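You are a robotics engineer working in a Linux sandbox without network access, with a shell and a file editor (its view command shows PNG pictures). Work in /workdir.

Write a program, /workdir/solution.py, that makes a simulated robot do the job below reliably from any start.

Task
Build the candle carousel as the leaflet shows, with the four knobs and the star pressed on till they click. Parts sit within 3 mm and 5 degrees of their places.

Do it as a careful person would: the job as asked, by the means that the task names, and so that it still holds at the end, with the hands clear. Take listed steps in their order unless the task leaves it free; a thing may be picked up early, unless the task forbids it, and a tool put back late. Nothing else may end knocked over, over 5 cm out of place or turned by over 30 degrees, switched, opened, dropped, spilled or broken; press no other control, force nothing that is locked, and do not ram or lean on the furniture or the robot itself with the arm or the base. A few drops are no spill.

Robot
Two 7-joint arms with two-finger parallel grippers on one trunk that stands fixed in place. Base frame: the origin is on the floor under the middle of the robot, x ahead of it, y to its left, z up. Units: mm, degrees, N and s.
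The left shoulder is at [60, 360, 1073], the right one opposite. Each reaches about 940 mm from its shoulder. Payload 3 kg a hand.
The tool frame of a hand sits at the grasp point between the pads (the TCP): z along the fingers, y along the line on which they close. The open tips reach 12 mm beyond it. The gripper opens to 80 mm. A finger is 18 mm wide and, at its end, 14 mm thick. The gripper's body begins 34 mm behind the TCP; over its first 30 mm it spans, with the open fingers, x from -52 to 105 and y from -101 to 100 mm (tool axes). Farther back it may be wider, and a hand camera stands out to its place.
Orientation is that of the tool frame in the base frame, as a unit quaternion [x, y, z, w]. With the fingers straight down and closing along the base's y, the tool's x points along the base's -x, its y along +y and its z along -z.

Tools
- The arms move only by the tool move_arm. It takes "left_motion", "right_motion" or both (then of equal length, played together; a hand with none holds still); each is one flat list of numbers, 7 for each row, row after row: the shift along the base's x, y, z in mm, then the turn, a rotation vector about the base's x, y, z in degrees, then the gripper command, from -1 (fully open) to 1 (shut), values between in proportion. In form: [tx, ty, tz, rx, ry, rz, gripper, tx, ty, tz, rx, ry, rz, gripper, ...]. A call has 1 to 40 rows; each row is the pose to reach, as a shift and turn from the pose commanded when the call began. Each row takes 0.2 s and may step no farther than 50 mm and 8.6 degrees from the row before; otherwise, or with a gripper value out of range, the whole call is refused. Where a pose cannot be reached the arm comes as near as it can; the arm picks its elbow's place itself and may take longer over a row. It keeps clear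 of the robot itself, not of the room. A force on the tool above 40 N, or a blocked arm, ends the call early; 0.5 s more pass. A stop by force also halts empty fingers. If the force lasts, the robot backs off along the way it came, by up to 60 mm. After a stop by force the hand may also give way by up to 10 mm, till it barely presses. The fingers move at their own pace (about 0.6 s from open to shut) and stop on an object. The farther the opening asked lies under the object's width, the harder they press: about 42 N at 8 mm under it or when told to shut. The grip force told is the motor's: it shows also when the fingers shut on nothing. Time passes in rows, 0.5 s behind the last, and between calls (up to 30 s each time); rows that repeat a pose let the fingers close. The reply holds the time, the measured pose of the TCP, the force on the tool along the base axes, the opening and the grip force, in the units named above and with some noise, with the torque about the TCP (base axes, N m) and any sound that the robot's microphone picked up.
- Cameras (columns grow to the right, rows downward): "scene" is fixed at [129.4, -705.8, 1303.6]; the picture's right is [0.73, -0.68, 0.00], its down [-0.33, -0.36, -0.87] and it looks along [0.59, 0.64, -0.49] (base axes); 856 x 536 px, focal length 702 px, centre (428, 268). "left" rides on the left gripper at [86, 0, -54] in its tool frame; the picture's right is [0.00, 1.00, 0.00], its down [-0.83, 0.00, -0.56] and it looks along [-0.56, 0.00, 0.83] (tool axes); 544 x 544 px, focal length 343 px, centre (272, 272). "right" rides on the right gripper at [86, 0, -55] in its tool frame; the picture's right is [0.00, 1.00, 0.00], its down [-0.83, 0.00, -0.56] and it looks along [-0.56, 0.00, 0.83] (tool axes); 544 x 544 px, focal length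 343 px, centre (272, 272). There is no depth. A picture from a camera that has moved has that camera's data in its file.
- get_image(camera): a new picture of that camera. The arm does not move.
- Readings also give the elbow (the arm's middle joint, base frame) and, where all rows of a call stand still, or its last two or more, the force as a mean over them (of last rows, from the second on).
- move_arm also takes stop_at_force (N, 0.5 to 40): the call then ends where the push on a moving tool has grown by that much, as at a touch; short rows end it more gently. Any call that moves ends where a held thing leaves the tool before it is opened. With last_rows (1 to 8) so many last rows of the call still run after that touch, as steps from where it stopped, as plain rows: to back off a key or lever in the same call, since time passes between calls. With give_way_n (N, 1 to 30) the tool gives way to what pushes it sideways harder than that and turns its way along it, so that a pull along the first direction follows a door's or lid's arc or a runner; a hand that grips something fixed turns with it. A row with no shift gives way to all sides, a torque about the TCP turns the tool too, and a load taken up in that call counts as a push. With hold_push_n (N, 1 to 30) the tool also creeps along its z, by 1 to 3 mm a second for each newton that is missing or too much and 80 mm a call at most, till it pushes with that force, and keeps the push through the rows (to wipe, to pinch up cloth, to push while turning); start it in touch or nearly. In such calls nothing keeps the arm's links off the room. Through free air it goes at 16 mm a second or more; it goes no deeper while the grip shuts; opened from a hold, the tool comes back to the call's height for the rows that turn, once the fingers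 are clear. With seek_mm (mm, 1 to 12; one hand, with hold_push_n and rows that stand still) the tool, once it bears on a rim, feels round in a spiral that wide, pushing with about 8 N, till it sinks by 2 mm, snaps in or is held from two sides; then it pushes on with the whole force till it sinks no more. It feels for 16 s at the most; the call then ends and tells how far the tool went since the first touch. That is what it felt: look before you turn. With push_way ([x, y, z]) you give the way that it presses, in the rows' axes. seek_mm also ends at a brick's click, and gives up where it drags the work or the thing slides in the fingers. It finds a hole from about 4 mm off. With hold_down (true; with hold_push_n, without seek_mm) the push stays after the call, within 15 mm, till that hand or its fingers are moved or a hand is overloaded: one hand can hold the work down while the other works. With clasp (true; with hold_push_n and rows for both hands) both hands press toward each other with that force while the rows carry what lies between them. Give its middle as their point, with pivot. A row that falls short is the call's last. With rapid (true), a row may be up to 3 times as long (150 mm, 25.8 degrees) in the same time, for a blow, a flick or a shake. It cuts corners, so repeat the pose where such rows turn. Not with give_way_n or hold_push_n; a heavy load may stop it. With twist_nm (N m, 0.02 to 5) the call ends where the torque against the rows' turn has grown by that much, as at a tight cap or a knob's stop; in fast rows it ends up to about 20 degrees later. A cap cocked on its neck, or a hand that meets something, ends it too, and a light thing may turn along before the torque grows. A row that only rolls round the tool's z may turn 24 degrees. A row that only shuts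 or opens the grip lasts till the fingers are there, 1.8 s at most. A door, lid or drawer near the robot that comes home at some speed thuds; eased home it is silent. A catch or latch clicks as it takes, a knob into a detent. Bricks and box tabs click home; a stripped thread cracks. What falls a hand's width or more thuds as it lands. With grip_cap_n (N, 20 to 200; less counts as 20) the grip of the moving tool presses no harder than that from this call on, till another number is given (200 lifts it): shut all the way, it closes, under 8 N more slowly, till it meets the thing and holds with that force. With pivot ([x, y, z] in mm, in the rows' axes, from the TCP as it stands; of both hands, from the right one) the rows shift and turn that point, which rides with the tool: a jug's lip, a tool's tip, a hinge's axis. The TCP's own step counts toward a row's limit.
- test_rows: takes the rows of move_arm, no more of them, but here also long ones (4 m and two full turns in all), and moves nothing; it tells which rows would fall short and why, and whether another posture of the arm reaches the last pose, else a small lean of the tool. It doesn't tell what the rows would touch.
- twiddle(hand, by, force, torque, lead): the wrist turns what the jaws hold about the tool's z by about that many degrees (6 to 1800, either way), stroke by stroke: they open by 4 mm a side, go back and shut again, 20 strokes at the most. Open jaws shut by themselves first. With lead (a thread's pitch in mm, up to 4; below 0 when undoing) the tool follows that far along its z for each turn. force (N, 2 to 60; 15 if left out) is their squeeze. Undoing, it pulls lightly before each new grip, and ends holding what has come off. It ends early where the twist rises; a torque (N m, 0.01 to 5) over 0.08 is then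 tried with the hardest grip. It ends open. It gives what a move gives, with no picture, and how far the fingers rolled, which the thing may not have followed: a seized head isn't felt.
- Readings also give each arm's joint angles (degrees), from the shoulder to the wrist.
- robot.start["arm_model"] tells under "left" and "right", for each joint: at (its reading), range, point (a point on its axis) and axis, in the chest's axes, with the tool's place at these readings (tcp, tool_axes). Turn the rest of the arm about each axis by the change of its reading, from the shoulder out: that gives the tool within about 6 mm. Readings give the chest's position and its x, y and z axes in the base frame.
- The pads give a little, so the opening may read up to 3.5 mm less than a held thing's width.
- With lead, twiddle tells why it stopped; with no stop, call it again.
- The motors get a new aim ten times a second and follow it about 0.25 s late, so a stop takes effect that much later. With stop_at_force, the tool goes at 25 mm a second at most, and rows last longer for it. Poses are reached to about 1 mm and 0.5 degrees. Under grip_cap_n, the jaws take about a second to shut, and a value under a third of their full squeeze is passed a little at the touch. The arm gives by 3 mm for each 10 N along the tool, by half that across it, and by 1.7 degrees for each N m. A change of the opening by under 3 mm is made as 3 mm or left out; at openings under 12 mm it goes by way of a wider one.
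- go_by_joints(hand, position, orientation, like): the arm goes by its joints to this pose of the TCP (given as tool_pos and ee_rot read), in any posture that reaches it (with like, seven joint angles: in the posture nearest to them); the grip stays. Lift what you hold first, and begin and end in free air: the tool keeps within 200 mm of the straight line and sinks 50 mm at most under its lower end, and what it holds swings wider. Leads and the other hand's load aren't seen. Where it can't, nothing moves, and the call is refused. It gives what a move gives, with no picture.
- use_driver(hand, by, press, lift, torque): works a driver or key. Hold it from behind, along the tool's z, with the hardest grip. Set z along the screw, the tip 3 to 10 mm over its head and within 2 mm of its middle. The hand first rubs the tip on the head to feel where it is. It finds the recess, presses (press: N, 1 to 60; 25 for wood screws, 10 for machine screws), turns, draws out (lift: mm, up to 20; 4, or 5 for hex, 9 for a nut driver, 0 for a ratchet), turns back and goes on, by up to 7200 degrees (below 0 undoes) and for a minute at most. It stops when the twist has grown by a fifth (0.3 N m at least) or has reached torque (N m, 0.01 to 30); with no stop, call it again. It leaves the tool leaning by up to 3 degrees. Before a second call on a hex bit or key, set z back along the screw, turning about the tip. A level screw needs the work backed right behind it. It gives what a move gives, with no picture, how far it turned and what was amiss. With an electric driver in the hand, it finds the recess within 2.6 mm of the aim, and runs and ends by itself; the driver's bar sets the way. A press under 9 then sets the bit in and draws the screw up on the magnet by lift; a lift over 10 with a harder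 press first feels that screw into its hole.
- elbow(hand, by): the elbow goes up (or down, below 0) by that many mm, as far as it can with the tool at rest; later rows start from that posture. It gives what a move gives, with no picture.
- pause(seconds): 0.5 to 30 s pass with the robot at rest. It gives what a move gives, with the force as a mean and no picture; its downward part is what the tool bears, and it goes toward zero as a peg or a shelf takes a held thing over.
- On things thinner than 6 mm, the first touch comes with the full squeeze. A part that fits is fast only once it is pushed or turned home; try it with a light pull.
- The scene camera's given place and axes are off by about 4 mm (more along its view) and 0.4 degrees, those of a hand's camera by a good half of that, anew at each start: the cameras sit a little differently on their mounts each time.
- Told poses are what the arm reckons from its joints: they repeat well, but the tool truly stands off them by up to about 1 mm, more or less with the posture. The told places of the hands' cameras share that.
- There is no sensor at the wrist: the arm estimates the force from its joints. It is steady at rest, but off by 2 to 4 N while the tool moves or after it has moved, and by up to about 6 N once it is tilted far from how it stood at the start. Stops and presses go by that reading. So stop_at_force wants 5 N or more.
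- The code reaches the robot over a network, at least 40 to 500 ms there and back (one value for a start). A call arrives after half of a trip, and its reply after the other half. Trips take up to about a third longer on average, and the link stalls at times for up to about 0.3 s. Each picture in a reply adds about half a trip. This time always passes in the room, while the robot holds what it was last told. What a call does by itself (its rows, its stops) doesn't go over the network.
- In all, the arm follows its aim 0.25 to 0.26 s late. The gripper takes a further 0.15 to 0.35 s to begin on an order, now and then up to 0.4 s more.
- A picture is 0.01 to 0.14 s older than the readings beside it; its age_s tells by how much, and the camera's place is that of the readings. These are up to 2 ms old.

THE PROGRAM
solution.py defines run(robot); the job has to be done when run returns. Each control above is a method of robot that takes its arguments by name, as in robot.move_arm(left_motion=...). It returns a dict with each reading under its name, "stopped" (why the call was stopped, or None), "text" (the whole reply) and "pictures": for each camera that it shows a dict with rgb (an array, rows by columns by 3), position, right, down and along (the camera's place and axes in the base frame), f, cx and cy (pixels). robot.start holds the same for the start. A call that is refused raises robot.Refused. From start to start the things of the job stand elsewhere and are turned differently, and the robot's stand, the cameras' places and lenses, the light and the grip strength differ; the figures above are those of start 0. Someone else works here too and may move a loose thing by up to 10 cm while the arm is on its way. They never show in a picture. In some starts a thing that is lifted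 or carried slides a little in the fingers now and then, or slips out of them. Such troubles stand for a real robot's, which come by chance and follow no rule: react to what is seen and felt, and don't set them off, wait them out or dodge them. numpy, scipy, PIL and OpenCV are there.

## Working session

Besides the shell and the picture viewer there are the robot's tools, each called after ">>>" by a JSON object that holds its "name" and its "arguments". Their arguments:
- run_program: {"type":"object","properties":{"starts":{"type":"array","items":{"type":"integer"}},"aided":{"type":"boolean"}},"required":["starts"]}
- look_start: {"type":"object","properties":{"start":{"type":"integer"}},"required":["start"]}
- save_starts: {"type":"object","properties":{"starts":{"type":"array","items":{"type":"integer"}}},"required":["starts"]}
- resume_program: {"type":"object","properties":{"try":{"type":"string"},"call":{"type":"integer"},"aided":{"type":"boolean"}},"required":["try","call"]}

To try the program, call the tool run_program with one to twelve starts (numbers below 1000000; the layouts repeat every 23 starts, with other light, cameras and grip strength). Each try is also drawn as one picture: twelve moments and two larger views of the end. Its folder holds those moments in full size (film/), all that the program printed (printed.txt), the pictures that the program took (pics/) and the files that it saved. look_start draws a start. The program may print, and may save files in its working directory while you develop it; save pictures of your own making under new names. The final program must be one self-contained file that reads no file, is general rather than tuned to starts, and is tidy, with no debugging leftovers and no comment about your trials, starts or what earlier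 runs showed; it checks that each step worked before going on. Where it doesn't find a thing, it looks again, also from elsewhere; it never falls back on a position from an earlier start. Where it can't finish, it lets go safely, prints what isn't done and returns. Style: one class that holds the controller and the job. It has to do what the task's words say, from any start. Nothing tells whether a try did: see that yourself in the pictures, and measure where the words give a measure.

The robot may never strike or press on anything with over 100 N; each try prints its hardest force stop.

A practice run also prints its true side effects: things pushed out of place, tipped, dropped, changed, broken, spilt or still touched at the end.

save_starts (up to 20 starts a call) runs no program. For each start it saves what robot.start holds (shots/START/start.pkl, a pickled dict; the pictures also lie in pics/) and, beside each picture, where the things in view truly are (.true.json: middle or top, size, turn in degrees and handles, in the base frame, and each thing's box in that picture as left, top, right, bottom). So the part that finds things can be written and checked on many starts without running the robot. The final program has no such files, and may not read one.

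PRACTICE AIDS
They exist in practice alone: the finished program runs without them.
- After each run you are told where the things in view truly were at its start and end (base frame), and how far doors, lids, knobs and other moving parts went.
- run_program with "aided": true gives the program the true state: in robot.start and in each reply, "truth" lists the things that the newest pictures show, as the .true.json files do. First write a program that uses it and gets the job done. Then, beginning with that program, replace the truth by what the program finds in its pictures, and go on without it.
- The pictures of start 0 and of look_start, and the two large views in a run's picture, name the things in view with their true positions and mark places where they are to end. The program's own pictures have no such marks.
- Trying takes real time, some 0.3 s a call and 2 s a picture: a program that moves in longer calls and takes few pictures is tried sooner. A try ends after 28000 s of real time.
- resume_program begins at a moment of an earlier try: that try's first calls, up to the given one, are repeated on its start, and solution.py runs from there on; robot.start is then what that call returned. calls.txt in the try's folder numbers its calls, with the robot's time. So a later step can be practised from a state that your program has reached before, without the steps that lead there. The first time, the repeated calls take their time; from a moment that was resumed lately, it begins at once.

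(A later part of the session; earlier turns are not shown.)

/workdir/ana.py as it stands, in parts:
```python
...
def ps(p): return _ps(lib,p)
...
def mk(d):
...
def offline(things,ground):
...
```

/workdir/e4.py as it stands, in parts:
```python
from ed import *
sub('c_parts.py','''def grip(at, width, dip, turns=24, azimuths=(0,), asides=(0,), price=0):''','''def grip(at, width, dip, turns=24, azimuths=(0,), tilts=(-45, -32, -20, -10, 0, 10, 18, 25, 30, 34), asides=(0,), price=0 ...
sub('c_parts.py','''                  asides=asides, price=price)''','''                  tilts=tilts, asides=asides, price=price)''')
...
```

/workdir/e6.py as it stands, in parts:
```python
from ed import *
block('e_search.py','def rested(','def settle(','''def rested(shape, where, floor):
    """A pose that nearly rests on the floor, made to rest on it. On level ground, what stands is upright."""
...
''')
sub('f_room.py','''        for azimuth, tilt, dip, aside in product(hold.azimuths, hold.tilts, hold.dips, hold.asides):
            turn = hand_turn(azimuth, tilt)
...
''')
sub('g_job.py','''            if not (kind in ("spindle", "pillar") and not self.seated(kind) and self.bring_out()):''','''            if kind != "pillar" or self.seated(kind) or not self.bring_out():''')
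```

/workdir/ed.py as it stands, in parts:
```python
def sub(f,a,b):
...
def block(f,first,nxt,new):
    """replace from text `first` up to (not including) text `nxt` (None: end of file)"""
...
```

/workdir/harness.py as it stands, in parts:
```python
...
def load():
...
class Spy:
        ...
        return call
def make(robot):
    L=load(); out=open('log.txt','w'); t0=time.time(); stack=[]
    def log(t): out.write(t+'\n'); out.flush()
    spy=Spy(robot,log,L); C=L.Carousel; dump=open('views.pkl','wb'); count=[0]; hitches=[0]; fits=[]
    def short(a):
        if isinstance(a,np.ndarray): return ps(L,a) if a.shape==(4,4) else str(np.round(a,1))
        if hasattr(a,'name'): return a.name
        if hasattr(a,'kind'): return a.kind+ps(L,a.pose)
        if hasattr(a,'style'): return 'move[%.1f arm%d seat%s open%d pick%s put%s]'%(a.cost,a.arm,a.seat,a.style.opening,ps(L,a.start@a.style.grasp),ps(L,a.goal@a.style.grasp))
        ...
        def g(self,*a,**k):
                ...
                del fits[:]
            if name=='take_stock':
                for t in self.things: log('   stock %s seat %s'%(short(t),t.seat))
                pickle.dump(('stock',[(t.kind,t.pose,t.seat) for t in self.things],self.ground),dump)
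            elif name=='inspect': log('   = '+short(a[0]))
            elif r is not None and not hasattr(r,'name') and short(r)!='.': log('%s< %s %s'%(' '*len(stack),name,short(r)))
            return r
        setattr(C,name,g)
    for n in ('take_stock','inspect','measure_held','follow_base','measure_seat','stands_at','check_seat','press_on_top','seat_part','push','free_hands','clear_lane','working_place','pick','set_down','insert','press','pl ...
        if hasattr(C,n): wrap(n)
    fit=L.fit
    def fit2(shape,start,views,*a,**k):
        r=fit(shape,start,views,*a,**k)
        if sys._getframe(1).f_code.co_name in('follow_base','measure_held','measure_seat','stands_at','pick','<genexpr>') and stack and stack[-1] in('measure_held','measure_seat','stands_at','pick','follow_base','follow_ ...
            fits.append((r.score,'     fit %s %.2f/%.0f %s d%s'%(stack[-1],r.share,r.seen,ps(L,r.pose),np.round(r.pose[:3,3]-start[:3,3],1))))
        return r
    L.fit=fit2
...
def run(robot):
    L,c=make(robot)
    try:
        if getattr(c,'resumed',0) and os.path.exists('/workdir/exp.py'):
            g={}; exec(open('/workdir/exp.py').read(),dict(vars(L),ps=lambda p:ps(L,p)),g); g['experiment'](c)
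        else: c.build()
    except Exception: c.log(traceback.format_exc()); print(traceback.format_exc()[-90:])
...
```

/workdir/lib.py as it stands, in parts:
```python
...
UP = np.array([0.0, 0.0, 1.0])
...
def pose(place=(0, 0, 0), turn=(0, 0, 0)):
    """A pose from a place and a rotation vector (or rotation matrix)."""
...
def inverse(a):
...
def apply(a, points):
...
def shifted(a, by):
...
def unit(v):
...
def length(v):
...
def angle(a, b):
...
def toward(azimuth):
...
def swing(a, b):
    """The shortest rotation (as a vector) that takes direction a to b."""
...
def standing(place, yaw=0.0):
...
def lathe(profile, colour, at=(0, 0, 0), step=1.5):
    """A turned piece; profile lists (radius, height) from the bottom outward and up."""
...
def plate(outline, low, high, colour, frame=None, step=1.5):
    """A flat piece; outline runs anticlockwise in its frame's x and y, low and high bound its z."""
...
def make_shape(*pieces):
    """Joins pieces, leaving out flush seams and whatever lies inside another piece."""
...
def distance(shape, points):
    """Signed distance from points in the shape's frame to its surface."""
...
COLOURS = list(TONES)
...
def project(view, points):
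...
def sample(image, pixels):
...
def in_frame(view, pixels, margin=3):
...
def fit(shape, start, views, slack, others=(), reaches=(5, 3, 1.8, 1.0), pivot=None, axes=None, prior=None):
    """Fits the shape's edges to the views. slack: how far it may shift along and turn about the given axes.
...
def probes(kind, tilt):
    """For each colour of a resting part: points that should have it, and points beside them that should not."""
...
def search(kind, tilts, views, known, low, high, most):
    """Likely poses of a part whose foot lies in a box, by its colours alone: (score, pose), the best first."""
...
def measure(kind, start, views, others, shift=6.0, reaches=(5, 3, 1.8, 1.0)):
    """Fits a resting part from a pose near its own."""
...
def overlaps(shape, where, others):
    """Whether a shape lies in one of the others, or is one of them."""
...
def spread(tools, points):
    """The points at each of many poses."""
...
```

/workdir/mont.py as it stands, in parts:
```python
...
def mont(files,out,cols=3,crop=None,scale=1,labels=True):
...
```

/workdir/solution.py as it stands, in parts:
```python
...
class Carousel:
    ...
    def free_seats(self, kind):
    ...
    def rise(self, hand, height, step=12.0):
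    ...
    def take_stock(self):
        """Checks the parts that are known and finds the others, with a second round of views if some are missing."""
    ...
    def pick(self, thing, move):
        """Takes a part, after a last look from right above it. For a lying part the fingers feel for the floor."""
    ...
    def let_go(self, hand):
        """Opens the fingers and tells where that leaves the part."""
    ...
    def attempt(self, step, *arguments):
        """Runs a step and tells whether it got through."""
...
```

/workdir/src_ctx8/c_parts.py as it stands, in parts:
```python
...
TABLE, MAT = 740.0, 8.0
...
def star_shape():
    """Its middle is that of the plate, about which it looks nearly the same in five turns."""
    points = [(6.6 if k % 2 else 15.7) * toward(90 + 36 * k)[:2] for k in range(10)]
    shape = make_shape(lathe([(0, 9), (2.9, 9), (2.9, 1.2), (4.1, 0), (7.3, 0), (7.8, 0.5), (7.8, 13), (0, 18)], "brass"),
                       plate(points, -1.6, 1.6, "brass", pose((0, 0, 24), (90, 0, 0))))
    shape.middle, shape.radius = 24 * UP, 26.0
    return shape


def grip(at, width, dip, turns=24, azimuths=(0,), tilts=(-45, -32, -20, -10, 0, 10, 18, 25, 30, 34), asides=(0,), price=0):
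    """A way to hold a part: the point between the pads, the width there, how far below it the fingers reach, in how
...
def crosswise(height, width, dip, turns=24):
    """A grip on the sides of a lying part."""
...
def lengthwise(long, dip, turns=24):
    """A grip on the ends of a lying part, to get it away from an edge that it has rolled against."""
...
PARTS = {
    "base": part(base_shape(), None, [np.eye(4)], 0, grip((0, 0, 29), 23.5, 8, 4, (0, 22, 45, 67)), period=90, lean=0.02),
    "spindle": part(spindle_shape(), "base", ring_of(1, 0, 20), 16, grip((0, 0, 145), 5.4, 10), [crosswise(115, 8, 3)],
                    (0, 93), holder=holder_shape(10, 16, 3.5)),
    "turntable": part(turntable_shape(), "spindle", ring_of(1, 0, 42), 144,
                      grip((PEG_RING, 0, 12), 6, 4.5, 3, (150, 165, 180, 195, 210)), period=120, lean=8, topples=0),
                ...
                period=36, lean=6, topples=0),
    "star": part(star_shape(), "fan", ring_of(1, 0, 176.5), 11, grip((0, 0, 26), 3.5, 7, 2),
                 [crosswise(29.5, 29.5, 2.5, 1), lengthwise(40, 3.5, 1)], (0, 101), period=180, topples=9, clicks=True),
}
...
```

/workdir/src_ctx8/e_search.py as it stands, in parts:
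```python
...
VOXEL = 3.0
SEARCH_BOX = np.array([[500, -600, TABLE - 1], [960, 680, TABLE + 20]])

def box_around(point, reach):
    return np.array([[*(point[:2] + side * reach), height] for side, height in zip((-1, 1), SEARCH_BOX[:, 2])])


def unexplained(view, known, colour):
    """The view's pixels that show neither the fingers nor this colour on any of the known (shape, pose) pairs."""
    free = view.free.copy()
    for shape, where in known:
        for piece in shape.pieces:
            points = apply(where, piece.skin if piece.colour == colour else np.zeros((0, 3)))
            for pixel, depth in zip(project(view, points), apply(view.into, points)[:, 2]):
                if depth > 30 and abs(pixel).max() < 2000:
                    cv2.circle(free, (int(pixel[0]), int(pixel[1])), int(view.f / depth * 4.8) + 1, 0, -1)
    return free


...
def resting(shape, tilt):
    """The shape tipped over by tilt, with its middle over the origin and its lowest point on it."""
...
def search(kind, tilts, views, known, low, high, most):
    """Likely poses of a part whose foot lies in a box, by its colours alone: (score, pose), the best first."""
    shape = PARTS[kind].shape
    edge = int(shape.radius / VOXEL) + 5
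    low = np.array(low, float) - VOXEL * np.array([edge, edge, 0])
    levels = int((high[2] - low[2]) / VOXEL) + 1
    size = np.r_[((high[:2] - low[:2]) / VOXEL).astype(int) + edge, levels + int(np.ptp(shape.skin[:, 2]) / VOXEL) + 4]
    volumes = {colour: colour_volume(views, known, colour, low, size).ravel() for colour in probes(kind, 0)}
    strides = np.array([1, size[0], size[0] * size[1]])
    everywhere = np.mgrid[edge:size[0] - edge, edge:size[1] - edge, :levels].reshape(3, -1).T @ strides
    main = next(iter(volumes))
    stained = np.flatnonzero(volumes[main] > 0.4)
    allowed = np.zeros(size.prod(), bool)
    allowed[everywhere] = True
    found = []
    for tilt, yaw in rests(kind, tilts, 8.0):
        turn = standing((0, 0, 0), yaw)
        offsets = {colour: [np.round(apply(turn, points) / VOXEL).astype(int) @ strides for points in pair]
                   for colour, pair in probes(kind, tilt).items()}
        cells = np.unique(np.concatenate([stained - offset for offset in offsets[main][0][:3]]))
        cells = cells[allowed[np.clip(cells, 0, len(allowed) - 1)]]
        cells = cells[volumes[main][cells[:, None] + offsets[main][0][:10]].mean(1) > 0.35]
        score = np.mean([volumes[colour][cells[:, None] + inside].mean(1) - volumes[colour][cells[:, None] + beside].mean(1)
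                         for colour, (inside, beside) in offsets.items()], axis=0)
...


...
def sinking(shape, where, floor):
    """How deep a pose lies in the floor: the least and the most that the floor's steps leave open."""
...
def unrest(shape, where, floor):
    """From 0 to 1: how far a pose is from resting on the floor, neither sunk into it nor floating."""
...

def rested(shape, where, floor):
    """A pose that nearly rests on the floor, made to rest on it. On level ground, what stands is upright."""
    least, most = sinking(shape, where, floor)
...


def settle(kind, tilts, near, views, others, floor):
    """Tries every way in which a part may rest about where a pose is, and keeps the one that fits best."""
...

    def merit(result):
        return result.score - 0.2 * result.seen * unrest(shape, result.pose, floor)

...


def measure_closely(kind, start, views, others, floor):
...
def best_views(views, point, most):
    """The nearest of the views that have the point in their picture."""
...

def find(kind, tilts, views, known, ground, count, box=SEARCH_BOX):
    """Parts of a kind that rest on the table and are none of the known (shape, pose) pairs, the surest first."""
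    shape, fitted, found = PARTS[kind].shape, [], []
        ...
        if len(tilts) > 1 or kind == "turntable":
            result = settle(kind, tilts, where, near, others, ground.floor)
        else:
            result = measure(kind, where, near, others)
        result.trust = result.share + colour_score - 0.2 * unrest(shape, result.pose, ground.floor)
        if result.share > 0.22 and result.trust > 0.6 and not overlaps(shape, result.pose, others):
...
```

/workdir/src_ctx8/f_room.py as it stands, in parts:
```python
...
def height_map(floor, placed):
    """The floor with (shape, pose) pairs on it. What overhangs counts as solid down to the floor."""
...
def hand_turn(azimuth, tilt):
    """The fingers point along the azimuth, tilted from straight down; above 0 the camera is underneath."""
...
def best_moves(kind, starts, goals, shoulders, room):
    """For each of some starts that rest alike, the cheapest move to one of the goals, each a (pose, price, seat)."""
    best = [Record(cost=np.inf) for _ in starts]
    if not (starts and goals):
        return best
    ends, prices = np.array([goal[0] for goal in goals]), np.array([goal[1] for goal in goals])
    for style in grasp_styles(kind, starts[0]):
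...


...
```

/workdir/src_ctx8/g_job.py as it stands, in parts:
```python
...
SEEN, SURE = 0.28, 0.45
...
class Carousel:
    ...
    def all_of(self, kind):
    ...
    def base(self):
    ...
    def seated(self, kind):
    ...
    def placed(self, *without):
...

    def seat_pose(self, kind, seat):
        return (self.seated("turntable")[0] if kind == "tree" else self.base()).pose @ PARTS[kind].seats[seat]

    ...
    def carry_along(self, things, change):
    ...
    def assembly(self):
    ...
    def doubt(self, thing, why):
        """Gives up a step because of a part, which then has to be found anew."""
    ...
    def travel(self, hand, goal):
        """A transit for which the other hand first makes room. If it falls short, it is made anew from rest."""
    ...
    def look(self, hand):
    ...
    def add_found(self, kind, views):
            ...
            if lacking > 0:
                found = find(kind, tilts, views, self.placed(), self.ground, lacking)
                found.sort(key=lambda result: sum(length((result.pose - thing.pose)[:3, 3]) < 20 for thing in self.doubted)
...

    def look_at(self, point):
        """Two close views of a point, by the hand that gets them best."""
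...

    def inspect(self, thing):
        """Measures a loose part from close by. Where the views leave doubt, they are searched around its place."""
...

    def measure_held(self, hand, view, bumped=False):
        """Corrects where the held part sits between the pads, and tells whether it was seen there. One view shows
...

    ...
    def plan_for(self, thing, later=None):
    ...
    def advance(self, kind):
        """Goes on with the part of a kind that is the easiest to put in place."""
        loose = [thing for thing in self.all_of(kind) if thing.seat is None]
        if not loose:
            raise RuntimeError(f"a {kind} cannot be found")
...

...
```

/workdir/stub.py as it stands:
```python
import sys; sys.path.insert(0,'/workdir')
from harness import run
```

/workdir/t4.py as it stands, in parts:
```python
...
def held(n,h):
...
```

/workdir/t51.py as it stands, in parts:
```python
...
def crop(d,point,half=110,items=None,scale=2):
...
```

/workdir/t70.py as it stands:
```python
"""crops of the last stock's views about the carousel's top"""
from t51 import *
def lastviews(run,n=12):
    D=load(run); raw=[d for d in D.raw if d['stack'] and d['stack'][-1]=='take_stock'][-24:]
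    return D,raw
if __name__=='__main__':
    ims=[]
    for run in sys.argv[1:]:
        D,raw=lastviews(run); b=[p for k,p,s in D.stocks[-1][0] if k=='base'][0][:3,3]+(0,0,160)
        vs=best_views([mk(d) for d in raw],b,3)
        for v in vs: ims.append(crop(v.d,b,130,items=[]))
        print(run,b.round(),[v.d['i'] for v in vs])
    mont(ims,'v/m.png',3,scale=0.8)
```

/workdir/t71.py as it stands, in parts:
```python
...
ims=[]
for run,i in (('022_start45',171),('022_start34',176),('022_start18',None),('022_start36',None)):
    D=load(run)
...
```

View /workdir/v/m.png

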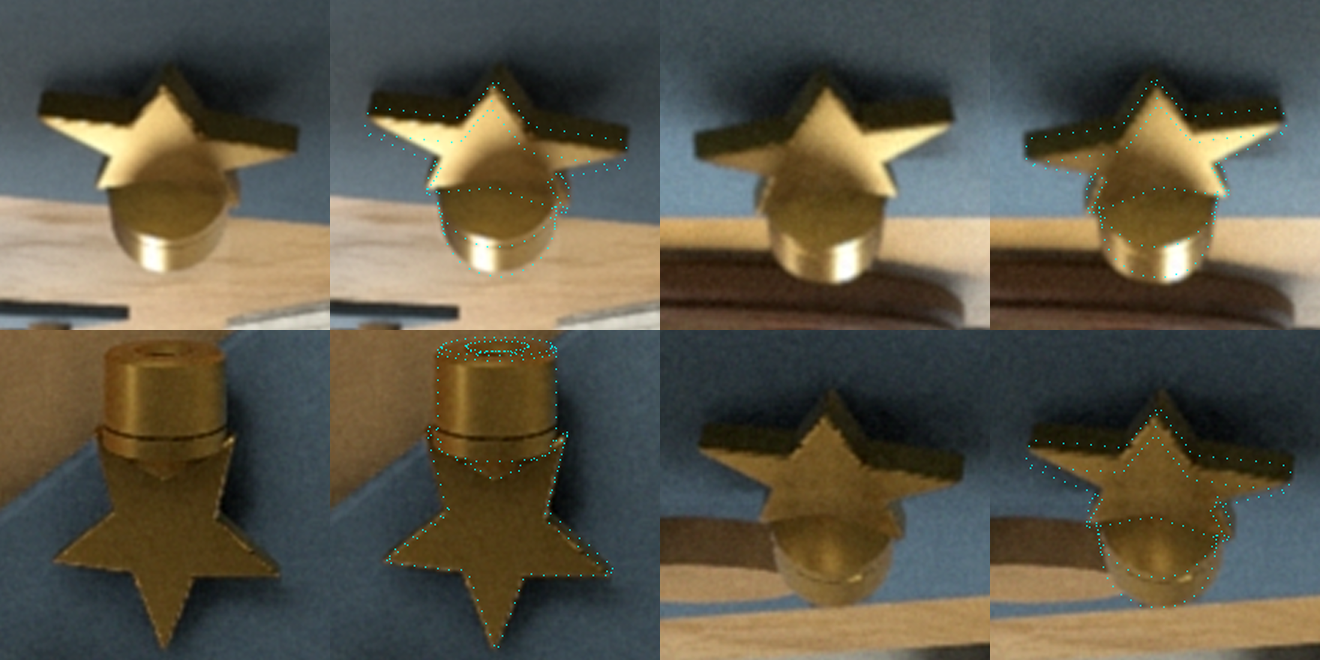

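```bash
cd /workdir && cat > t72.py <<'E'
from t51 import *
sets=[]
for run in ('022_start45','022_start34','022_start18','022_start36','022_start27','022_start40','021_start25','021_start39','021_start37'):
    D=load(run)
    for d in D.raw:
        if d['stack'][-1]=='pick' and D.raw[d['i']-1]['stack'][-1]=='look_at':
            st=[p for k,p,s in d['things'] if k=='star']
            if st and length(st[0][:3,3]-d['tool'][:3,3])<62 and 95<angle(st[0][:3,2],UP)<110:
                sets.append((run,st[0],[mk(D.raw[d['i']+k]) for k in(-2,-1,0)]))
print(len(sets))
def shape(P):
    pts=[(P['r'] if k%2 else P['R'])*toward(90+36*k)[:2] for k in range(10)]
    s=make_shape(lathe([(0,9),(2.9,9),(2.9,1.2),(4.1,0),(P['s']-.5,0),(P['s'],.5),(P['s'],P['h']),(0,P['c'])],'brass'),plate(pts,-P['t'],P['t'],'brass',pose((0,0,P['z']),(90,0,0))))
    s.middle,s.radius=24*UP,26.; return s
P=dict(r=6.6,R=15.7,s=7.8,h=13,c=18,t=1.6,z=24)
def ev(P,show=0):
    s=shape(P); tot=0
    for run,p,vs in sets:
        best=max((fit(s,p@pose(turn=(a,0,0)),vs,(3,3,3,8,8,8),(),(4,2.5,1.5,1.0)) for a in ((0,-4,4) if show else (0,))),key=lambda r:r.score)
        tot+=best.share
        if show:
            print(run,ps(best.pose),'roll %.1f share %.2f low %.1f'%(np.degrees(np.arcsin(best.pose[2,0])),best.share,apply(best.pose,s.skin)[:,2].min()))
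            sets[[x[1] is p for x in sets].index(True)]=(run,best.pose,vs)
    return tot/len(sets)
best=ev(P,1); print(best)
for rnd in range(2):
    for k,st in dict(t=.25,r=.3,R=.3,z=.3,s=.15,h=.7,c=1.5).items():
        for sg in(1,-1):
            ok=0
            while True:
                Q=dict(P); Q[k]+=sg*st; e=ev(Q)
                if e>best+.001: best,P,ok=e,Q,1
                else: break
            if ok: break
    print(P,best)
ev(P,1)
ims=[]
for run,p,vs in sets[:4]: ims+=[crop(vs[k].d,apply(p,(0,0,20)),60,items=[(shape(P),p)]) for k in(0,2)]
mont(ims,'v/m.png',4,scale=0.75)
E
time python t72.py
```

```text
15
022_start45 (737.0 380.2 757.3 | t101.1 az23 yaw114.9) roll -7.1 share 0.41 low 747.2
022_start45 (745.2 289.6 757.4 | t103.4 az118 yaw-150.4) roll -8.8 share 0.38 low 746.8
022_start45 (745.0 290.1 757.6 | t103.2 az118 yaw-150.2) roll -9.2 share 0.37 low 747.1
022_start34 (836.0 120.5 749.7 | t102.1 az37 yaw125.6) roll 5.2 share 0.45 low 739.4
022_start34 (839.4 123.5 749.5 | t101.8 az35 yaw123.8) roll 5.0 share 0.49 low 739.2
022_start34 (689.9 195.6 758.5 | t102.9 az91 yaw178.8) roll 9.5 share 0.35 low 748.1
022_start18 (597.0 377.2 757.2 | t100.3 az-40 yaw48.1) roll 8.9 share 0.48 low 747.3
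022_start36 (679.4 301.6 757.2 | t100.8 az-46 yaw42.9) roll 7.0 share 0.36 low 747.2
022_start36 (749.8 324.7 757.8 | t102.5 az-125 yaw-32.7) roll -8.8 share 0.37 low 747.4
022_start27 (691.5 279.2 758.3 | t103.5 az-178 yaw-90.5) roll 9.1 share 0.42 low 747.8
022_start40 (578.3 214.0 757.6 | t99.8 az71 yaw162.2) roll -9.3 share 0.45 low 747.8
021_start25 (769.2 240.7 758.1 | t103.7 az121 yaw-146.6) roll -8.9 share 0.40 low 747.5
021_start39 (849.4 226.9 757.8 | t102.9 az90 yaw178.4) roll 8.7 share 0.31 low 747.3
021_start39 (784.4 206.1 757.4 | t101.7 az72 yaw164.1) roll -8.4 share 0.33 low 747.3
021_start37 (762.8 142.6 758.1 | t103.3 az149 yaw-118.8) roll -8.7 share 0.40 low 747.6
0.39777523974565987
{'r': 6.6, 'R': 15.7, 's': 7.8, 'h': 12.3, 'c': 18, 't': 1.6, 'z': 24} 0.4041953105332364
{'r': 6.8999999999999995, 'R': 15.099999999999998, 's': 7.8, 'h': 12.3, 'c': 18, 't': 1.85, 'z': 23.7} 0.42243098552544417
022_start45 (737.2 380.3 757.1 | t101.3 az23 yaw114.8) roll -6.9 share 0.43 low 747.1
022_start45 (745.0 290.0 757.3 | t103.6 az117 yaw-150.5) roll -8.6 share 0.41 low 746.8
022_start45 (744.8 290.4 757.6 | t103.3 az117 yaw-150.5) roll -8.6 share 0.39 low 747.2
022_start34 (836.2 120.6 749.7 | t101.5 az38 yaw126.7) roll 6.4 share 0.49 low 739.7
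022_start34 (839.6 123.5 749.5 | t101.3 az36 yaw124.7) roll 6.7 share 0.52 low 739.5
022_start34 (689.8 196.0 758.4 | t102.9 az91 yaw178.5) roll 9.5 share 0.38 low 748.1
022_start18 (597.2 377.0 757.2 | t101.2 az-40 yaw48.4) roll 8.1 share 0.51 low 747.3
022_start36 (679.6 301.4 757.1 | t101.1 az-45 yaw43.1) roll 7.6 share 0.37 low 747.1
022_start36 (749.6 324.4 757.7 | t102.9 az-124 yaw-32.5) roll -8.3 share 0.38 low 747.5
022_start27 (691.2 279.1 758.2 | t103.7 az-178 yaw-90.7) roll 9.3 share 0.46 low 747.6
022_start40 (578.3 214.3 758.0 | t101.8 az70 yaw162.3) roll -10.2 share 0.46 low 748.0
021_start25 (769.1 241.0 758.0 | t103.8 az121 yaw-146.6) roll -8.7 share 0.42 low 747.4
021_start39 (849.4 227.2 757.7 | t103.0 az90 yaw178.2) roll 8.3 share 0.34 low 747.4
021_start39 (784.5 206.4 757.5 | t102.3 az72 yaw164.1) roll -8.4 share 0.36 low 747.3
021_start37 (762.4 142.9 758.0 | t103.2 az149 yaw-118.9) roll -8.6 share 0.44 low 747.7
real	0m27.588s
user	0m26.354s
sys	0m1.171s
```

View /workdir/v/m.png

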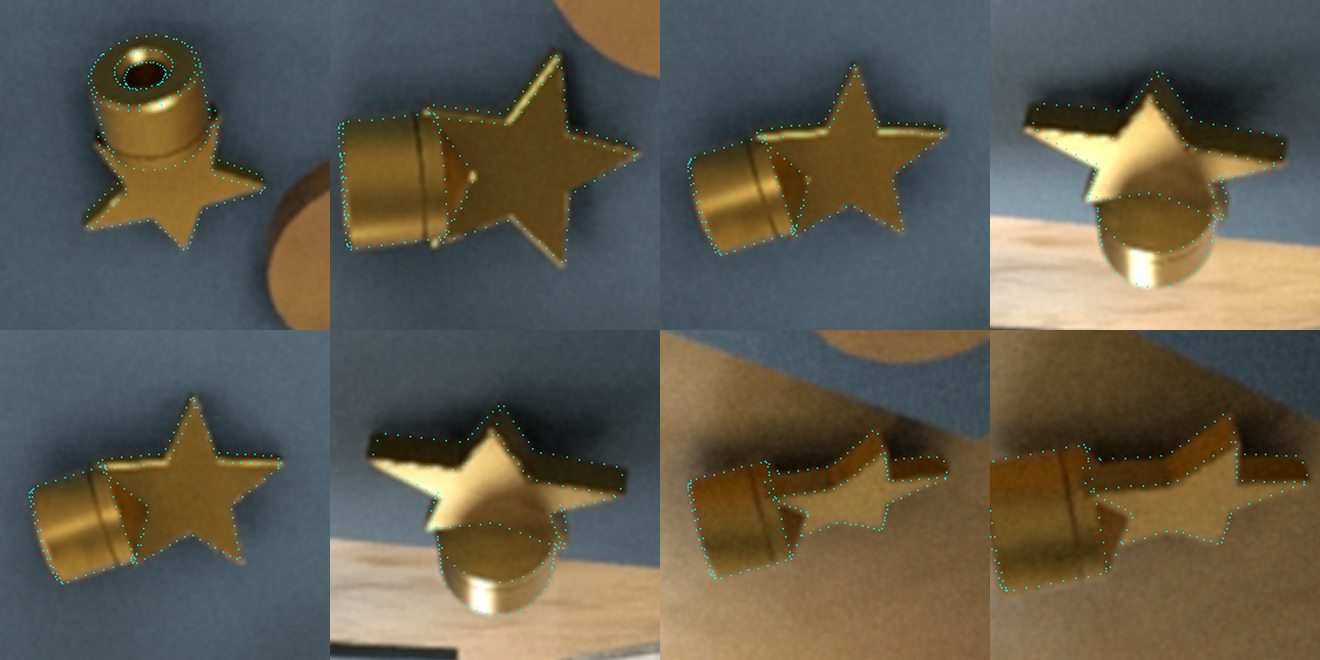

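```bash
cd /workdir && cat > e1.py <<'E'
from ed import *
sub('c_parts.py','(6.6 if k % 2 else 15.7)','(6.8 if k % 2 else 15.5)')
sub('c_parts.py','plate(points, -1.6, 1.6,','plate(points, -1.9, 1.9,')
sub('c_parts.py','(7.8, 0.5), (7.8, 13), (0, 18)]','(7.8, 0.5), (7.8, 12.7), (0, 18)]')
sub('c_parts.py','''grip((0, 0, 26), 3.5, 7, 2),
                 [crosswise(29.5, 29.5, 2.5, 1), lengthwise(40, 3.5, 1)], (0, 101), period=180, topples=9, clicks=True),''',
'''grip((0, 0, 26), 3.8, 7, 2),
                 [crosswise(29, 29.5, 2.5, 1), lengthwise(39.5, 3.5, 1)], (0, 103.3), period=180, topples=9, clicks=True),''')
block('e_search.py','def rested(','def settle(','''def rested(kind, where, floor):
    """A pose that nearly rests on the floor, made to rest on it. On level ground a part takes one of its known tilts."""
    shape, tipped = PARTS[kind].shape, angle(where[:3, 2], UP)
    least, most = sinking(shape, where, floor)
    excess = min((tipped - tilt for tilt in PARTS[kind].tilts), key=abs)
    if least == most and abs(excess) < 6:
        middle = apply(where, shape.middle)
        where = pose(middle, excess * unit(swing(where[:3, 2], UP))) @ pose(-middle) @ where
        least, _ = sinking(shape, where, floor)
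    return shifted(where, least * UP) if -2.5 < least < 4 else where


''')
sub('e_search.py','def find(kind, tilts, views, known, ground, count, box=SEARCH_BOX):\n    """Parts of a kind that rest on the table and','def find(kind, tilts, views, known, ground, floor, count, box=SEARCH_BOX):\n    """Parts of a kind that rest on the floor and')
sub('e_search.py','settle(kind, tilts, where, near, others, ground.floor)','settle(kind, tilts, where, near, others, floor)')
sub('e_search.py','unrest(shape, result.pose, ground.floor)','unrest(shape, result.pose, floor)')
block('e_search.py','def box_around(','def unexplained(','''def box_around(point, reach, top=SEARCH_BOX[1, 2]):
    return np.array([[*(point[:2] - reach), SEARCH_BOX[0, 2]], [*(point[:2] + reach), top]])


''')
sub('g_job.py','''    def seat_pose(self, kind, seat):''','''    def footing(self):
        """The heights on which a loose part may come to rest."""
        return height_map(self.ground.floor, [(PARTS[thing.kind].shape, thing.pose) for thing in self.assembly()])

    def seat_pose(self, kind, seat):''')
sub('g_job.py','find(kind, tilts, views, self.placed(), self.ground, lacking)','find(kind, tilts, views, self.placed(), self.ground, self.footing(), lacking)')
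block('g_job.py','    def inspect(self','    def measure_held(','''    def search_carousel(self, kind):
        """Looks all round the carousel for a part that has fallen onto it and may lie askew there."""
        place, views = self.base().pose[:3, 3], []
        for arm, azimuth in ((0, -20), (0, -110), (1, 70), (1, 160)):
            self.hands[arm].opening = 80.0
            self.travel(self.hands[arm], pose(place + 110 * UP) @ hand_turn(azimuth, 0) @ pose((60, 0, -165)))
            views.append(self.look(self.hands[arm]))
        tilts = (0, 25, 60, 90, 120, 155) if PARTS[kind].lying else (0, 12, 24)
        found = find(kind, tilts, views, self.placed(), self.ground, self.footing(), 1, box_around(place, 125, TABLE + 185))
        self.things += [Record(kind=kind, pose=result.pose, seat=None) for result in found[:1]]

    def inspect(self, thing):
        """Measures a loose part from close by. Where the views leave doubt, they are searched around its place."""
        kind, this, floor = thing.kind, PARTS[thing.kind], self.footing()
        for _ in range(3):
            middle = apply(thing.pose, this.shape.middle)
            views, others = self.look_at(middle), self.placed(thing)
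            result = measure_closely(kind, thing.pose, views, others, floor)
            if result.share < SURE and thing.seat is None:
                box = box_around(middle, 110 if result.share < SEEN else 35)
                found = [measure_closely(kind, option.pose, views, others, floor) for option
                         in find(kind, this.tilts, views, others, self.ground, floor, 1, box)[:1] if option.trust > 0.9]
                result = max([result] + found, key=lambda option: option.share)
            if result.share < SEEN:
                break
            where = rested(kind, result.pose, floor) if this.topples else result.pose
            self.carry_along(self.assembly() if kind == "base" else [thing], where @ inverse(thing.pose))
            if length(apply(where, this.shape.middle) - middle) < 30:
                return
        self.doubt(thing, "is not where it was")

''')
sub('g_job.py','''        loose = [thing for thing in self.all_of(kind) if thing.seat is None]
        if not loose:''','''        if len(self.all_of(kind)) == len(self.seated(kind)):
            self.search_carousel(kind)
        loose = [thing for thing in self.all_of(kind) if thing.seat is None]
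        if not loose:''')
sub('f_room.py','''    best = [Record(cost=np.inf) for _ in starts]
    if not (starts and goals):''','''    best = [Record(cost=np.inf) for _ in starts]
    if kind == "star" and starts and starts[0][2, 2] < 0.7:
        goals = [goal for goal in goals if goal[2] is None]
    if not (starts and goals):''')
sub('f_room.py','''the cheapest move to one of the goals, each a (pose, price, seat)."""''','''the cheapest move to one of the goals, each a (pose, price, seat).
    A lying star is held too weakly to be carried over the carousel, so it is stood up first."""''')
E
python e1.py && python build.py && cat > t73.py <<'E'
"""carousel search on the stock's views"""
from t70 import *
for run,kind in (('022_start20','fan'),('022_start45','star'),('022_start34','star'),('021_start36','star'),('021_start45','star')):
    D,raw=lastviews(run); things,ground=D.stocks[-1]; c=offline(things,ground); place=c.base().pose[:3,3]
    vs=[mk(d) for d in raw]; vs=[v for v in best_views(vs,place+(0,0,165),9) if v.pose[2,3]>1000]
    t=time.time(); tilts=(0,25,60,90,120,155) if PARTS[kind].lying else (0,12,24)
    r=find(kind,tilts,vs,c.placed(),ground,c.footing(),1,box_around(place,125,TABLE+185))
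    print(run,len(vs),[(ps(x.pose),round(x.share,2),round(x.trust,2)) for x in r],'%.0fs'%(time.time()-t))
    if r:
        th=Record(kind=kind,pose=r[0].pose,seat=None); c.things.append(th); t=time.time(); m=c.plan_for(th)
        from t48 import ms
        print('   ',ms(m),m.cost<np.inf and m.style.width,'%.0fs'%(time.time()-t))
E
python t73.py
```

```text
Traceback (most recent call last):
  File "/workdir/t73.py", line 7, in <module>
    r=find(kind,tilts,vs,c.placed(),ground,c.footing(),1,box_around(place,125,TABLE+185))
  File "/workdir/lib.py", line 769, in find
    for colour_score, where in search(kind, tilts, views, known, *box, 2 * count + 4):
                               ~~~~~~^^^^^^^^^^^^^^^^^^^^^^^^^^^^^^^^^^^^^^^^^^^^^^^^
  File "/workdir/lib.py", line 665, in search
    score = np.mean([volumes[colour][cells[:, None] + inside].mean(1) - volumes[colour][cells[:, None] + beside].mean(1)
                     ~~~~~~~~~~~~~~~^^^^^^^^^^^^^^^^^^^^^^^^^
IndexError: index 1650430 is out of bounds for axis 0 with size 1642874
```

```bash
cd /workdir && python - <<'E'
from ed import *
sub('e_search.py','''    size = np.r_[((high[:2] - low[:2]) / VOXEL).astype(int) + edge, levels + int(np.ptp(shape.skin[:, 2]) / VOXEL) + 4]''',
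'''    tall = max(apply(resting(shape, tilt), shape.skin)[:, 2].max() for tilt in (0, *tilts))
    size = np.r_[((high[:2] - low[:2]) / VOXEL).astype(int) + edge, levels + int(tall / VOXEL) + 4]''')
E
python build.py; python t73.py
```

```text
022_start20 5 [] 57s
022_start45 6 [('(612.1 136.5 910.7 | t93.1 az137 yaw-132.4)', np.float64(0.38), np.float64(0.93)), ('(593.8 148.3 906.3 | t31.2 az-145 yaw-41.2)', np.float64(0.22), np.float64(0.63))] 24s
    NOWAY False 1s
022_start34 5 [('(627.6 -18.2 922.4 | t105.5 az164 yaw-103.7)', np.float64(0.42), np.float64(1.09))] 26s
    [7.8 L 34/-16>-63/36 seat None goal (611.8 247.9 749.1 | t9.0 az-150 yaw-60.0)] 29.5 1s
021_start36 6 [('(643.1 23.5 912.9 | t93.4 az97 yaw-173.2)', np.float64(0.45), np.float64(1.08)), ('(643.5 49.9 909.0 | t55.8 az-130 yaw-41.4)', np.float64(0.23), np.float64(0.75))] 25s
    [14.5 R 18/97>8/150 seat None goal (582.2 -203.7 750.5 | t103.3 az150 yaw-120.0)] 29.5 1s
021_start45 6 [('(632.6 135.1 914.7 | t97.8 az111 yaw-158.9)', np.float64(0.42), np.float64(1.1))] 22s
    NOWAY False 1s
```

```bash
cd /workdir && cat > t74.py <<'E'
from t70 import *
run,kind='022_start20','fan'
D,raw=lastviews(run); things,ground=D.stocks[-1]; c=offline(things,ground); place=c.base().pose[:3,3]
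vs=[mk(d) for d in raw]; vs=[v for v in best_views(vs,place+(0,0,165),9) if v.pose[2,3]>1000]
t=time.time(); cand=search(kind,(0,12,24),vs,c.placed(),*box_around(place,125,TABLE+185),6); print('%.0fs'%(time.time()-t))
sh=PARTS[kind].shape; ims=[]
for s,w in cand:
    m=apply(w,sh.middle); near=best_views(vs,m,4); t=time.time(); r=measure(kind,w,near,c.placed())
    print('%.2f'%s,ps(w),len(near),overlaps(sh,w,c.placed()),'->',ps(r.pose),'%.2f'%r.share,overlaps(sh,r.pose,c.placed()),'%.1fs'%(time.time()-t))
    if len(ims)<4: ims+=[crop(v.d,m,200,items=[(sh,r.pose)]) for v in near[-2:]]
mont(ims,'v/m.png',2,scale=1)
E
python t74.py
```

```text
13s
0.59 (647.5 120.8 907.4 | t24.0 az79 yaw168.5) 4 False -> (647.1 120.8 907.0 | t25.3 az79 yaw168.8) 0.10 False 0.2s
0.58 (675.4 125.2 895.0 | t0.0 az0 yaw0.0) 4 False -> (673.6 125.2 895.4 | t1.3 az-29 yaw0.8) 0.08 False 0.2s
0.57 (697.0 130.9 898.4 | t24.0 az-144 yaw-53.6) 4 False -> (695.5 131.3 899.0 | t24.7 az-141 yaw-53.2) 0.07 False 0.2s
0.56 (651.4 140.2 901.0 | t0.0 az0 yaw27.0) 4 False -> (651.3 139.7 900.5 | t1.5 az103 yaw26.6) 0.10 False 0.2s
0.55 (618.7 102.8 937.4 | t24.0 az94 yaw-176.2) 2 False -> (618.1 103.2 937.1 | t23.9 az87 yaw-175.8) 0.09 False 0.1s
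0.54 (640.6 93.9 931.4 | t24.0 az163 yaw-107.2) 4 False -> (640.4 93.5 931.1 | t22.8 az161 yaw-107.1) 0.07 False 0.2s
```

View /workdir/v/m.png

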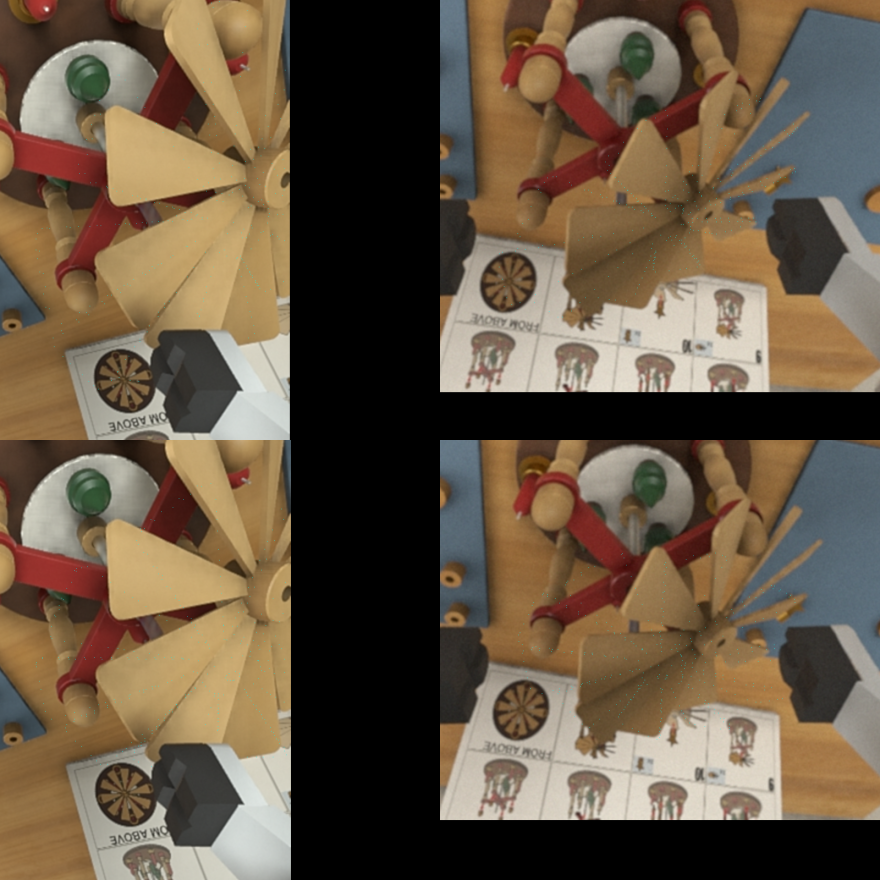

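```bash
cd /workdir && cat > t75.py <<'E'
from t70 import *
def colour_maps(kind,views,known):
    return {colour:[(v,cv2.merge([v.colours[COLOURS.index(colour)]*m,m])) for v in views for m in [unexplained(v,known,colour)]] for colour in probes(kind,0)}
@lru_cache(None)
def pts(kind,n=150):
    shape=PARTS[kind].shape; rng=np.random.default_rng(0); out={}
    grid=rng.uniform(shape.skin.min(0)-(9,9,0),shape.skin.max(0)+(9,9,0),(200000,3))
    for colour in probes(kind,0):
        own=Record(pieces=[p for p in shape.pieces if p.colour==colour]); gap=distance(own,grid)
        inside=grid[gap<-0.3][:n]; near=grid[(gap>3)&(gap<8)]
        col=np.min([distance(own,near*(1,1,0)+(0,0,z)) for z in np.arange(shape.skin[:,2].min(),shape.skin[:,2].max(),2)],axis=0)
        out[colour]=(inside,near[col>2.5][:n])
    return out
def score(kind,maps,poses):
    tot=0
    for colour,pair in pts(kind).items():
        for sign,p in zip((1,-1),pair):
            w=spread(poses,p); s=0
            for v,im in maps[colour]:
                px=project(v,w); s=s+(sample(im,px)*in_frame(v,px)[...,None]).sum(1)
            tot=tot+sign*s[:,0]/np.maximum(s[:,1],1.5*len(p))
    return tot/len(pts(kind))
def refine(kind,maps,where,rng,n=300,it=14):
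    sh=PARTS[kind].shape; mean=np.zeros(6); cov=np.diag(np.square([15,15,15,15,15,15.]))
    m=apply(where,sh.middle)
    def P(x):
        out=np.tile(np.eye(4),(len(x),1,1)); out[:,:3,:3]=Rotation.from_rotvec(x[:,3:],degrees=True).as_matrix(); out[:,:3,3]=m+x[:,:3]; return out@pose(-m)@where
    for _ in range(it):
        x=rng.multivariate_normal(mean,cov,n); s=score(kind,maps,P(x)); e=x[np.argsort(-s)[:n//10]]
        cov=0.4*cov+0.6*(e-mean).T@(e-mean)/len(e); mean=e.mean(0)
    return s.max(),P(e[:1])[0]
if __name__=='__main__':
    run,kind='022_start20','fan'
    D,raw=lastviews(run); things,ground=D.stocks[-1]; c=offline(things,ground); place=c.base().pose[:3,3]
    vs=[mk(d) for d in raw]; vs=[v for v in best_views(vs,place+(0,0,165),9) if v.pose[2,3]>1000]
    t=time.time(); cand=search(kind,(0,),vs,c.placed(),*box_around(place,125,TABLE+185),6); print('%.0fs'%(time.time()-t))
    sh=PARTS[kind].shape; maps=colour_maps(kind,vs,c.placed()); rng=np.random.default_rng(0); res=[]
    for s,w in cand:
        t=time.time(); s2,w2=refine(kind,maps,w,rng); t1=time.time()-t; m=apply(w2,sh.middle); near=best_views(vs,m,4)
        r=max((measure(kind,w2@standing((0,0,0),y),near,c.placed(),reaches=(12,8,5,3,1.8,1)) for y in (0,-9,9,18)),key=lambda r:r.score)
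        print('%.2f'%s,ps(w),'-> %.2f'%s2,ps(w2),'->',ps(r.pose),'%.2f'%r.share,'%.1fs %.1fs'%(t1,time.time()-t)); res.append(r)
    r=max(res,key=lambda r:r.share); m=apply(r.pose,sh.middle); print(m)
    mont([crop(v.d,m,200,items=[(sh,r.pose)]) for v in best_views(vs,m,4)],'v/m.png',2,scale=1)
E
python t75.py
```

```text
1s
0.58 (675.4 125.2 895.0 | t0.0 az0 yaw0.0) -> 0.41 (677.9 116.2 913.7 | t6.9 az130 yaw8.0) -> (673.1 117.5 914.9 | t8.8 az99 yaw26.8) 0.07 0.9s 2.2s
0.56 (648.4 137.2 901.0 | t0.0 az0 yaw18.0) -> 0.38 (669.4 117.7 912.4 | t4.4 az18 yaw8.3) -> (667.1 120.3 909.7 | t7.4 az3 yaw1.3) 0.08 0.4s 1.8s
0.56 (693.4 131.2 895.0 | t0.0 az0 yaw0.0) -> 0.40 (672.0 112.7 913.5 | t10.0 az90 yaw-28.8) -> (671.1 114.7 907.0 | t18.1 az82 yaw-20.4) 0.08 0.4s 1.8s
0.53 (663.4 116.2 925.0 | t0.0 az0 yaw0.0) -> 0.41 (671.6 112.2 913.8 | t10.8 az84 yaw-29.6) -> (670.3 114.0 907.4 | t17.7 az79 yaw-21.3) 0.08 0.4s 1.8s
0.53 (681.4 101.2 922.0 | t0.0 az0 yaw0.0) -> 0.42 (670.6 112.6 915.5 | t11.7 az81 yaw-29.0) -> (669.5 113.5 917.0 | t21.6 az89 yaw-11.1) 0.08 0.4s 1.8s
0.51 (648.4 152.2 886.0 | t0.0 az0 yaw9.0) -> 0.39 (666.6 113.3 910.9 | t21.3 az90 yaw16.3) -> (664.0 118.2 905.6 | t22.7 az83 yaw34.4) 0.09 0.4s 1.8s
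[664.57803733 122.43015906 915.75778757]
```

```bash
cd /workdir && cat > t76.py <<'E'
from t75 import *
run,kind='022_start20','fan'
D,raw=lastviews(run); things,ground=D.stocks[-1]; c=offline(things,ground); place=c.base().pose[:3,3]
vs=[mk(d) for d in raw]; vs=[v for v in best_views(vs,place+(0,0,165),9) if v.pose[2,3]>1000]
maps=colour_maps(kind,vs,c.placed())
ims=[v.rgb for v in vs[:4]]+[(np.dstack([im[...,0],im[...,0],0.5*(1-im[...,1])+im[...,0]])*255).astype(np.uint8) for v,im in maps['wood'][:4]]
mont(ims,'v/m.png',4,scale=0.55)
E
python t76.py
```

```text
(no output)
```

View /workdir/v/m.png

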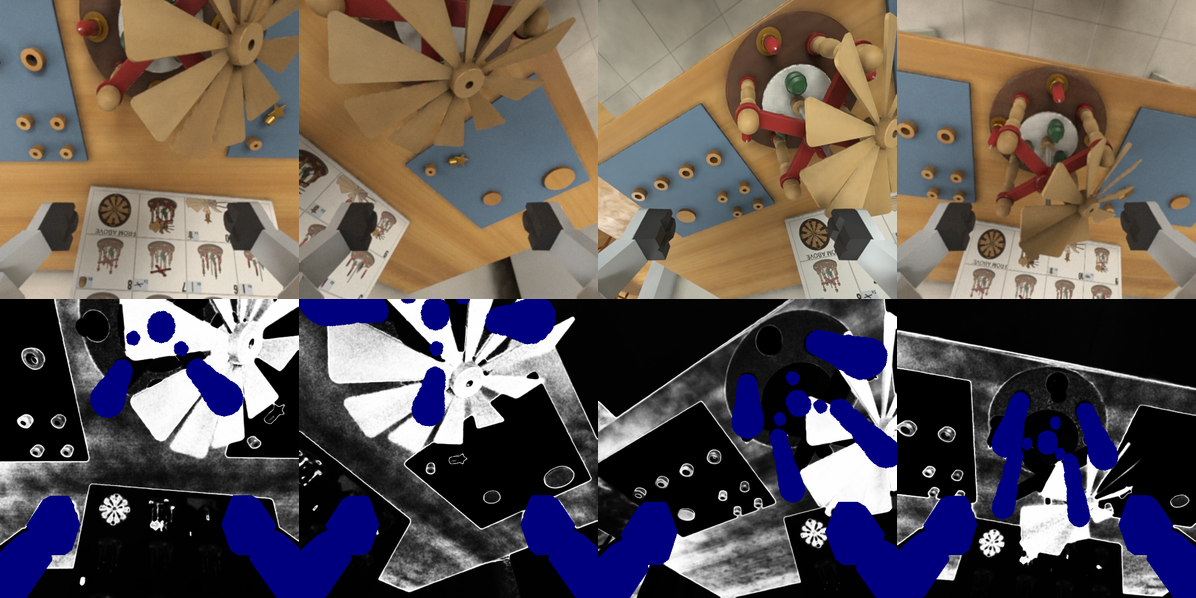

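```bash
cd /workdir && cp stub.py solution.py && for r in 022_start18 022_start36 022_start40; do echo $r $(grep -A1 "STATE" runs/$r/log.txt | grep -v '^--' | paste - - | awk '{print $3":"$6}' | tr '\n' ' '); done
cat > exp.py <<'E'
import json
def experiment(c):
    job=json.load(open('/workdir/exp.json'))
    kind,dx,dy=job['kind'],job['dx'],job['dy']
    thing=[t for t in c.all_of(kind) if t.seat is None][0]; c.inspect(thing); move=c.plan_for(thing); hand=c.pick(thing,move); c.rise(hand,22,5.0)
    c.travel(hand,shifted(move.goal@inverse(hand.held.pose),(dx,dy,PARTS[kind].entry+28)))
    c.let_go(hand); c.rise(hand,60)
    if job.get('go'):
        c.take_stock(); c.take_stock=lambda ts=type(c).take_stock: ts(c); c.tried=[]
        for i in range(job['go']):
            ok=c.attempt(c.next_step, i>0 and not ok)
            if c.seated(kind) and not c.free_seats(kind): print('seated after',i+1); break
    else:
        c.search_carousel(kind); print([ps(t.pose) for t in c.all_of(kind) if t.seat is None])
E
sed -i "s/for n in ('take_stock',/for n in ('search_carousel','take_stock',/" harness.py
```

```text
022_start18 45:spindle 64:turntable 87:tree 106:tree 128:tree 147:candle 170:candle 190:candle 208:candle 249:pillar 269:pillar 293:pillar 312:pillar 331:brace 349:knob 369:knob 389:knob 417:knob 436:fan 455:star
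022_start36 76:spindle 95:turntable 116:tree 136:tree 157:tree 177:candle 197:candle 215:candle 238:candle 261:pillar 281:pillar 300:pillar 318:pillar 336:brace 354:knob 372:knob 390:knob 408:knob 430:fan 449:star 463:star
022_start40 63:spindle 88:turntable 133:turntable 155:tree 175:tree 196:tree 217:candle 235:candle 273:candle 292:candle 311:candle 329:pillar 347:pillar 365:pillar 383:pillar 401:brace 419:knob 442:knob 468:knob 495:knob 510:knob 541:fan 559:star
```

```bash
cd /workdir && echo '["022_start18",436]' > resume.json && echo '{"kind":"fan","dx":10,"dy":25}' > exp.json
```

```text
(no output)
```

>>> {"name": "resume_program", "arguments": {"try": "022_start18", "call": 436}}

```text
start 18: the program ran to its end; ended at 1087 s after 0 calls; force stops 0; side effects: none; picture: runs/024_start18/film.png
truly, at the start (base frame, mm): carousel base middle [735.0, 60.0, 758.0], turned -90.0 degrees; steel spindle middle [834.0, 247.0, 833.0], turned -93.0 degrees; white turntable middle [671.0, 456.0, 769.0], turned -169.0 degrees; fir tree middle [785.0, 291.0, 775.0], turned -118.0 degrees; fir tree middle [685.0, 193.0, 767.0], turned 70.0 degrees; fir tree middle [576.0, 278.0, 767.0], turned -168.0 degrees; turned pillar middle [835.0, -110.0, 814.0], turned -90.0 degrees; turned pillar middle [835.0, -165.0, 814.0], turned -90.0 degrees; turned pillar middle [775.0, -110.0, 814.0], turned -90.0 degrees; turned pillar middle [775.0, -165.0, 814.0], turned -90.0 degrees; red cross brace middle [790.0, -282.0, 764.0], turned -45.0 degrees; little red candle middle [680.0, -120.0, 778.0], turned -90.0 degrees; little red candle middle [680.0, -186.0, 778.0], turned -90.0 degrees; little red candle middle [680.0, -252.0, 778.0],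 turned -90.0 degrees; little red candle middle [680.0, -318.0, 778.0], turned -90.0 degrees; fan wheel middle [855.0, 428.0, 759.0], turned -75.0 degrees
truly, at the end (base frame, mm): carousel base middle [641.0, 59.0, 758.0], turned -89.0 degrees; steel spindle middle [641.0, 59.0, 843.0], turned -168.0 degrees; white turntable middle [641.0, 59.0, 795.0], turned 94.0 degrees; fir tree middle [623.0, 86.0, 815.0], turned -174.0 degrees; fir tree middle [673.0, 61.0, 815.0], turned -29.0 degrees; fir tree middle [626.0, 29.0, 815.0], turned -165.0 degrees; turned pillar middle [592.0, 9.0, 824.0], turned -69.0 degrees; turned pillar middle [590.0, 107.0, 824.0], turned -13.0 degrees; turned pillar middle [689.0, 110.0, 824.0], turned -121.0 degrees; turned pillar middle [691.0, 11.0, 824.0], turned -12.0 degrees; red cross brace middle [640.0, 59.0, 877.0], turned -43.0 degrees; little red candle middle [722.0, 61.0, 791.0], turned 152.0 degrees; little red candle middle [643.0, -22.0, 791.0], turned -43.0 degrees; little red candle middle [560.0, 57.0, 791.0], turned -59.0 degrees; little red candle middle [639.0, 140.0, 791.0], turned -44.0 degrees; fan wheel middle [855.0, 428.0, 759.0], turned -75.0 degrees
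 3, in experiment
NameError: name 'json' is not defined. Did you forget to import 'json'?
```

```bash
cd /workdir && python - <<'E'
t=open('harness.py').read()
t=t.replace("g={}; exec(open('/workdir/exp.py').read(),dict(vars(L),ps=lambda p:ps(L,p)),g); g['experiment'](c)","g=dict(vars(L),ps=lambda p:ps(L,p)); exec(open('/workdir/exp.py').read(),g); g['experiment'](c)")
t=t.replace("if getattr(c,'resumed',0) and os.path.exists('/workdir/exp.py'):","if (getattr(c,'resumed',0) or 4600<=number()<4800) and os.path.exists('/workdir/exp.py'):")
t=t.replace("def make(robot):","def number(): return int(os.getcwd().split('start')[-1].split('/')[0]) if 'start' in os.getcwd() else 0\ndef make(robot):")
t=t.replace("ps=lambda p:ps(L,p)); exec","ps=lambda p:ps(L,p),NUMBER=number()); exec")
open('harness.py','w').write(t)
E
```

```text
(no output)
```

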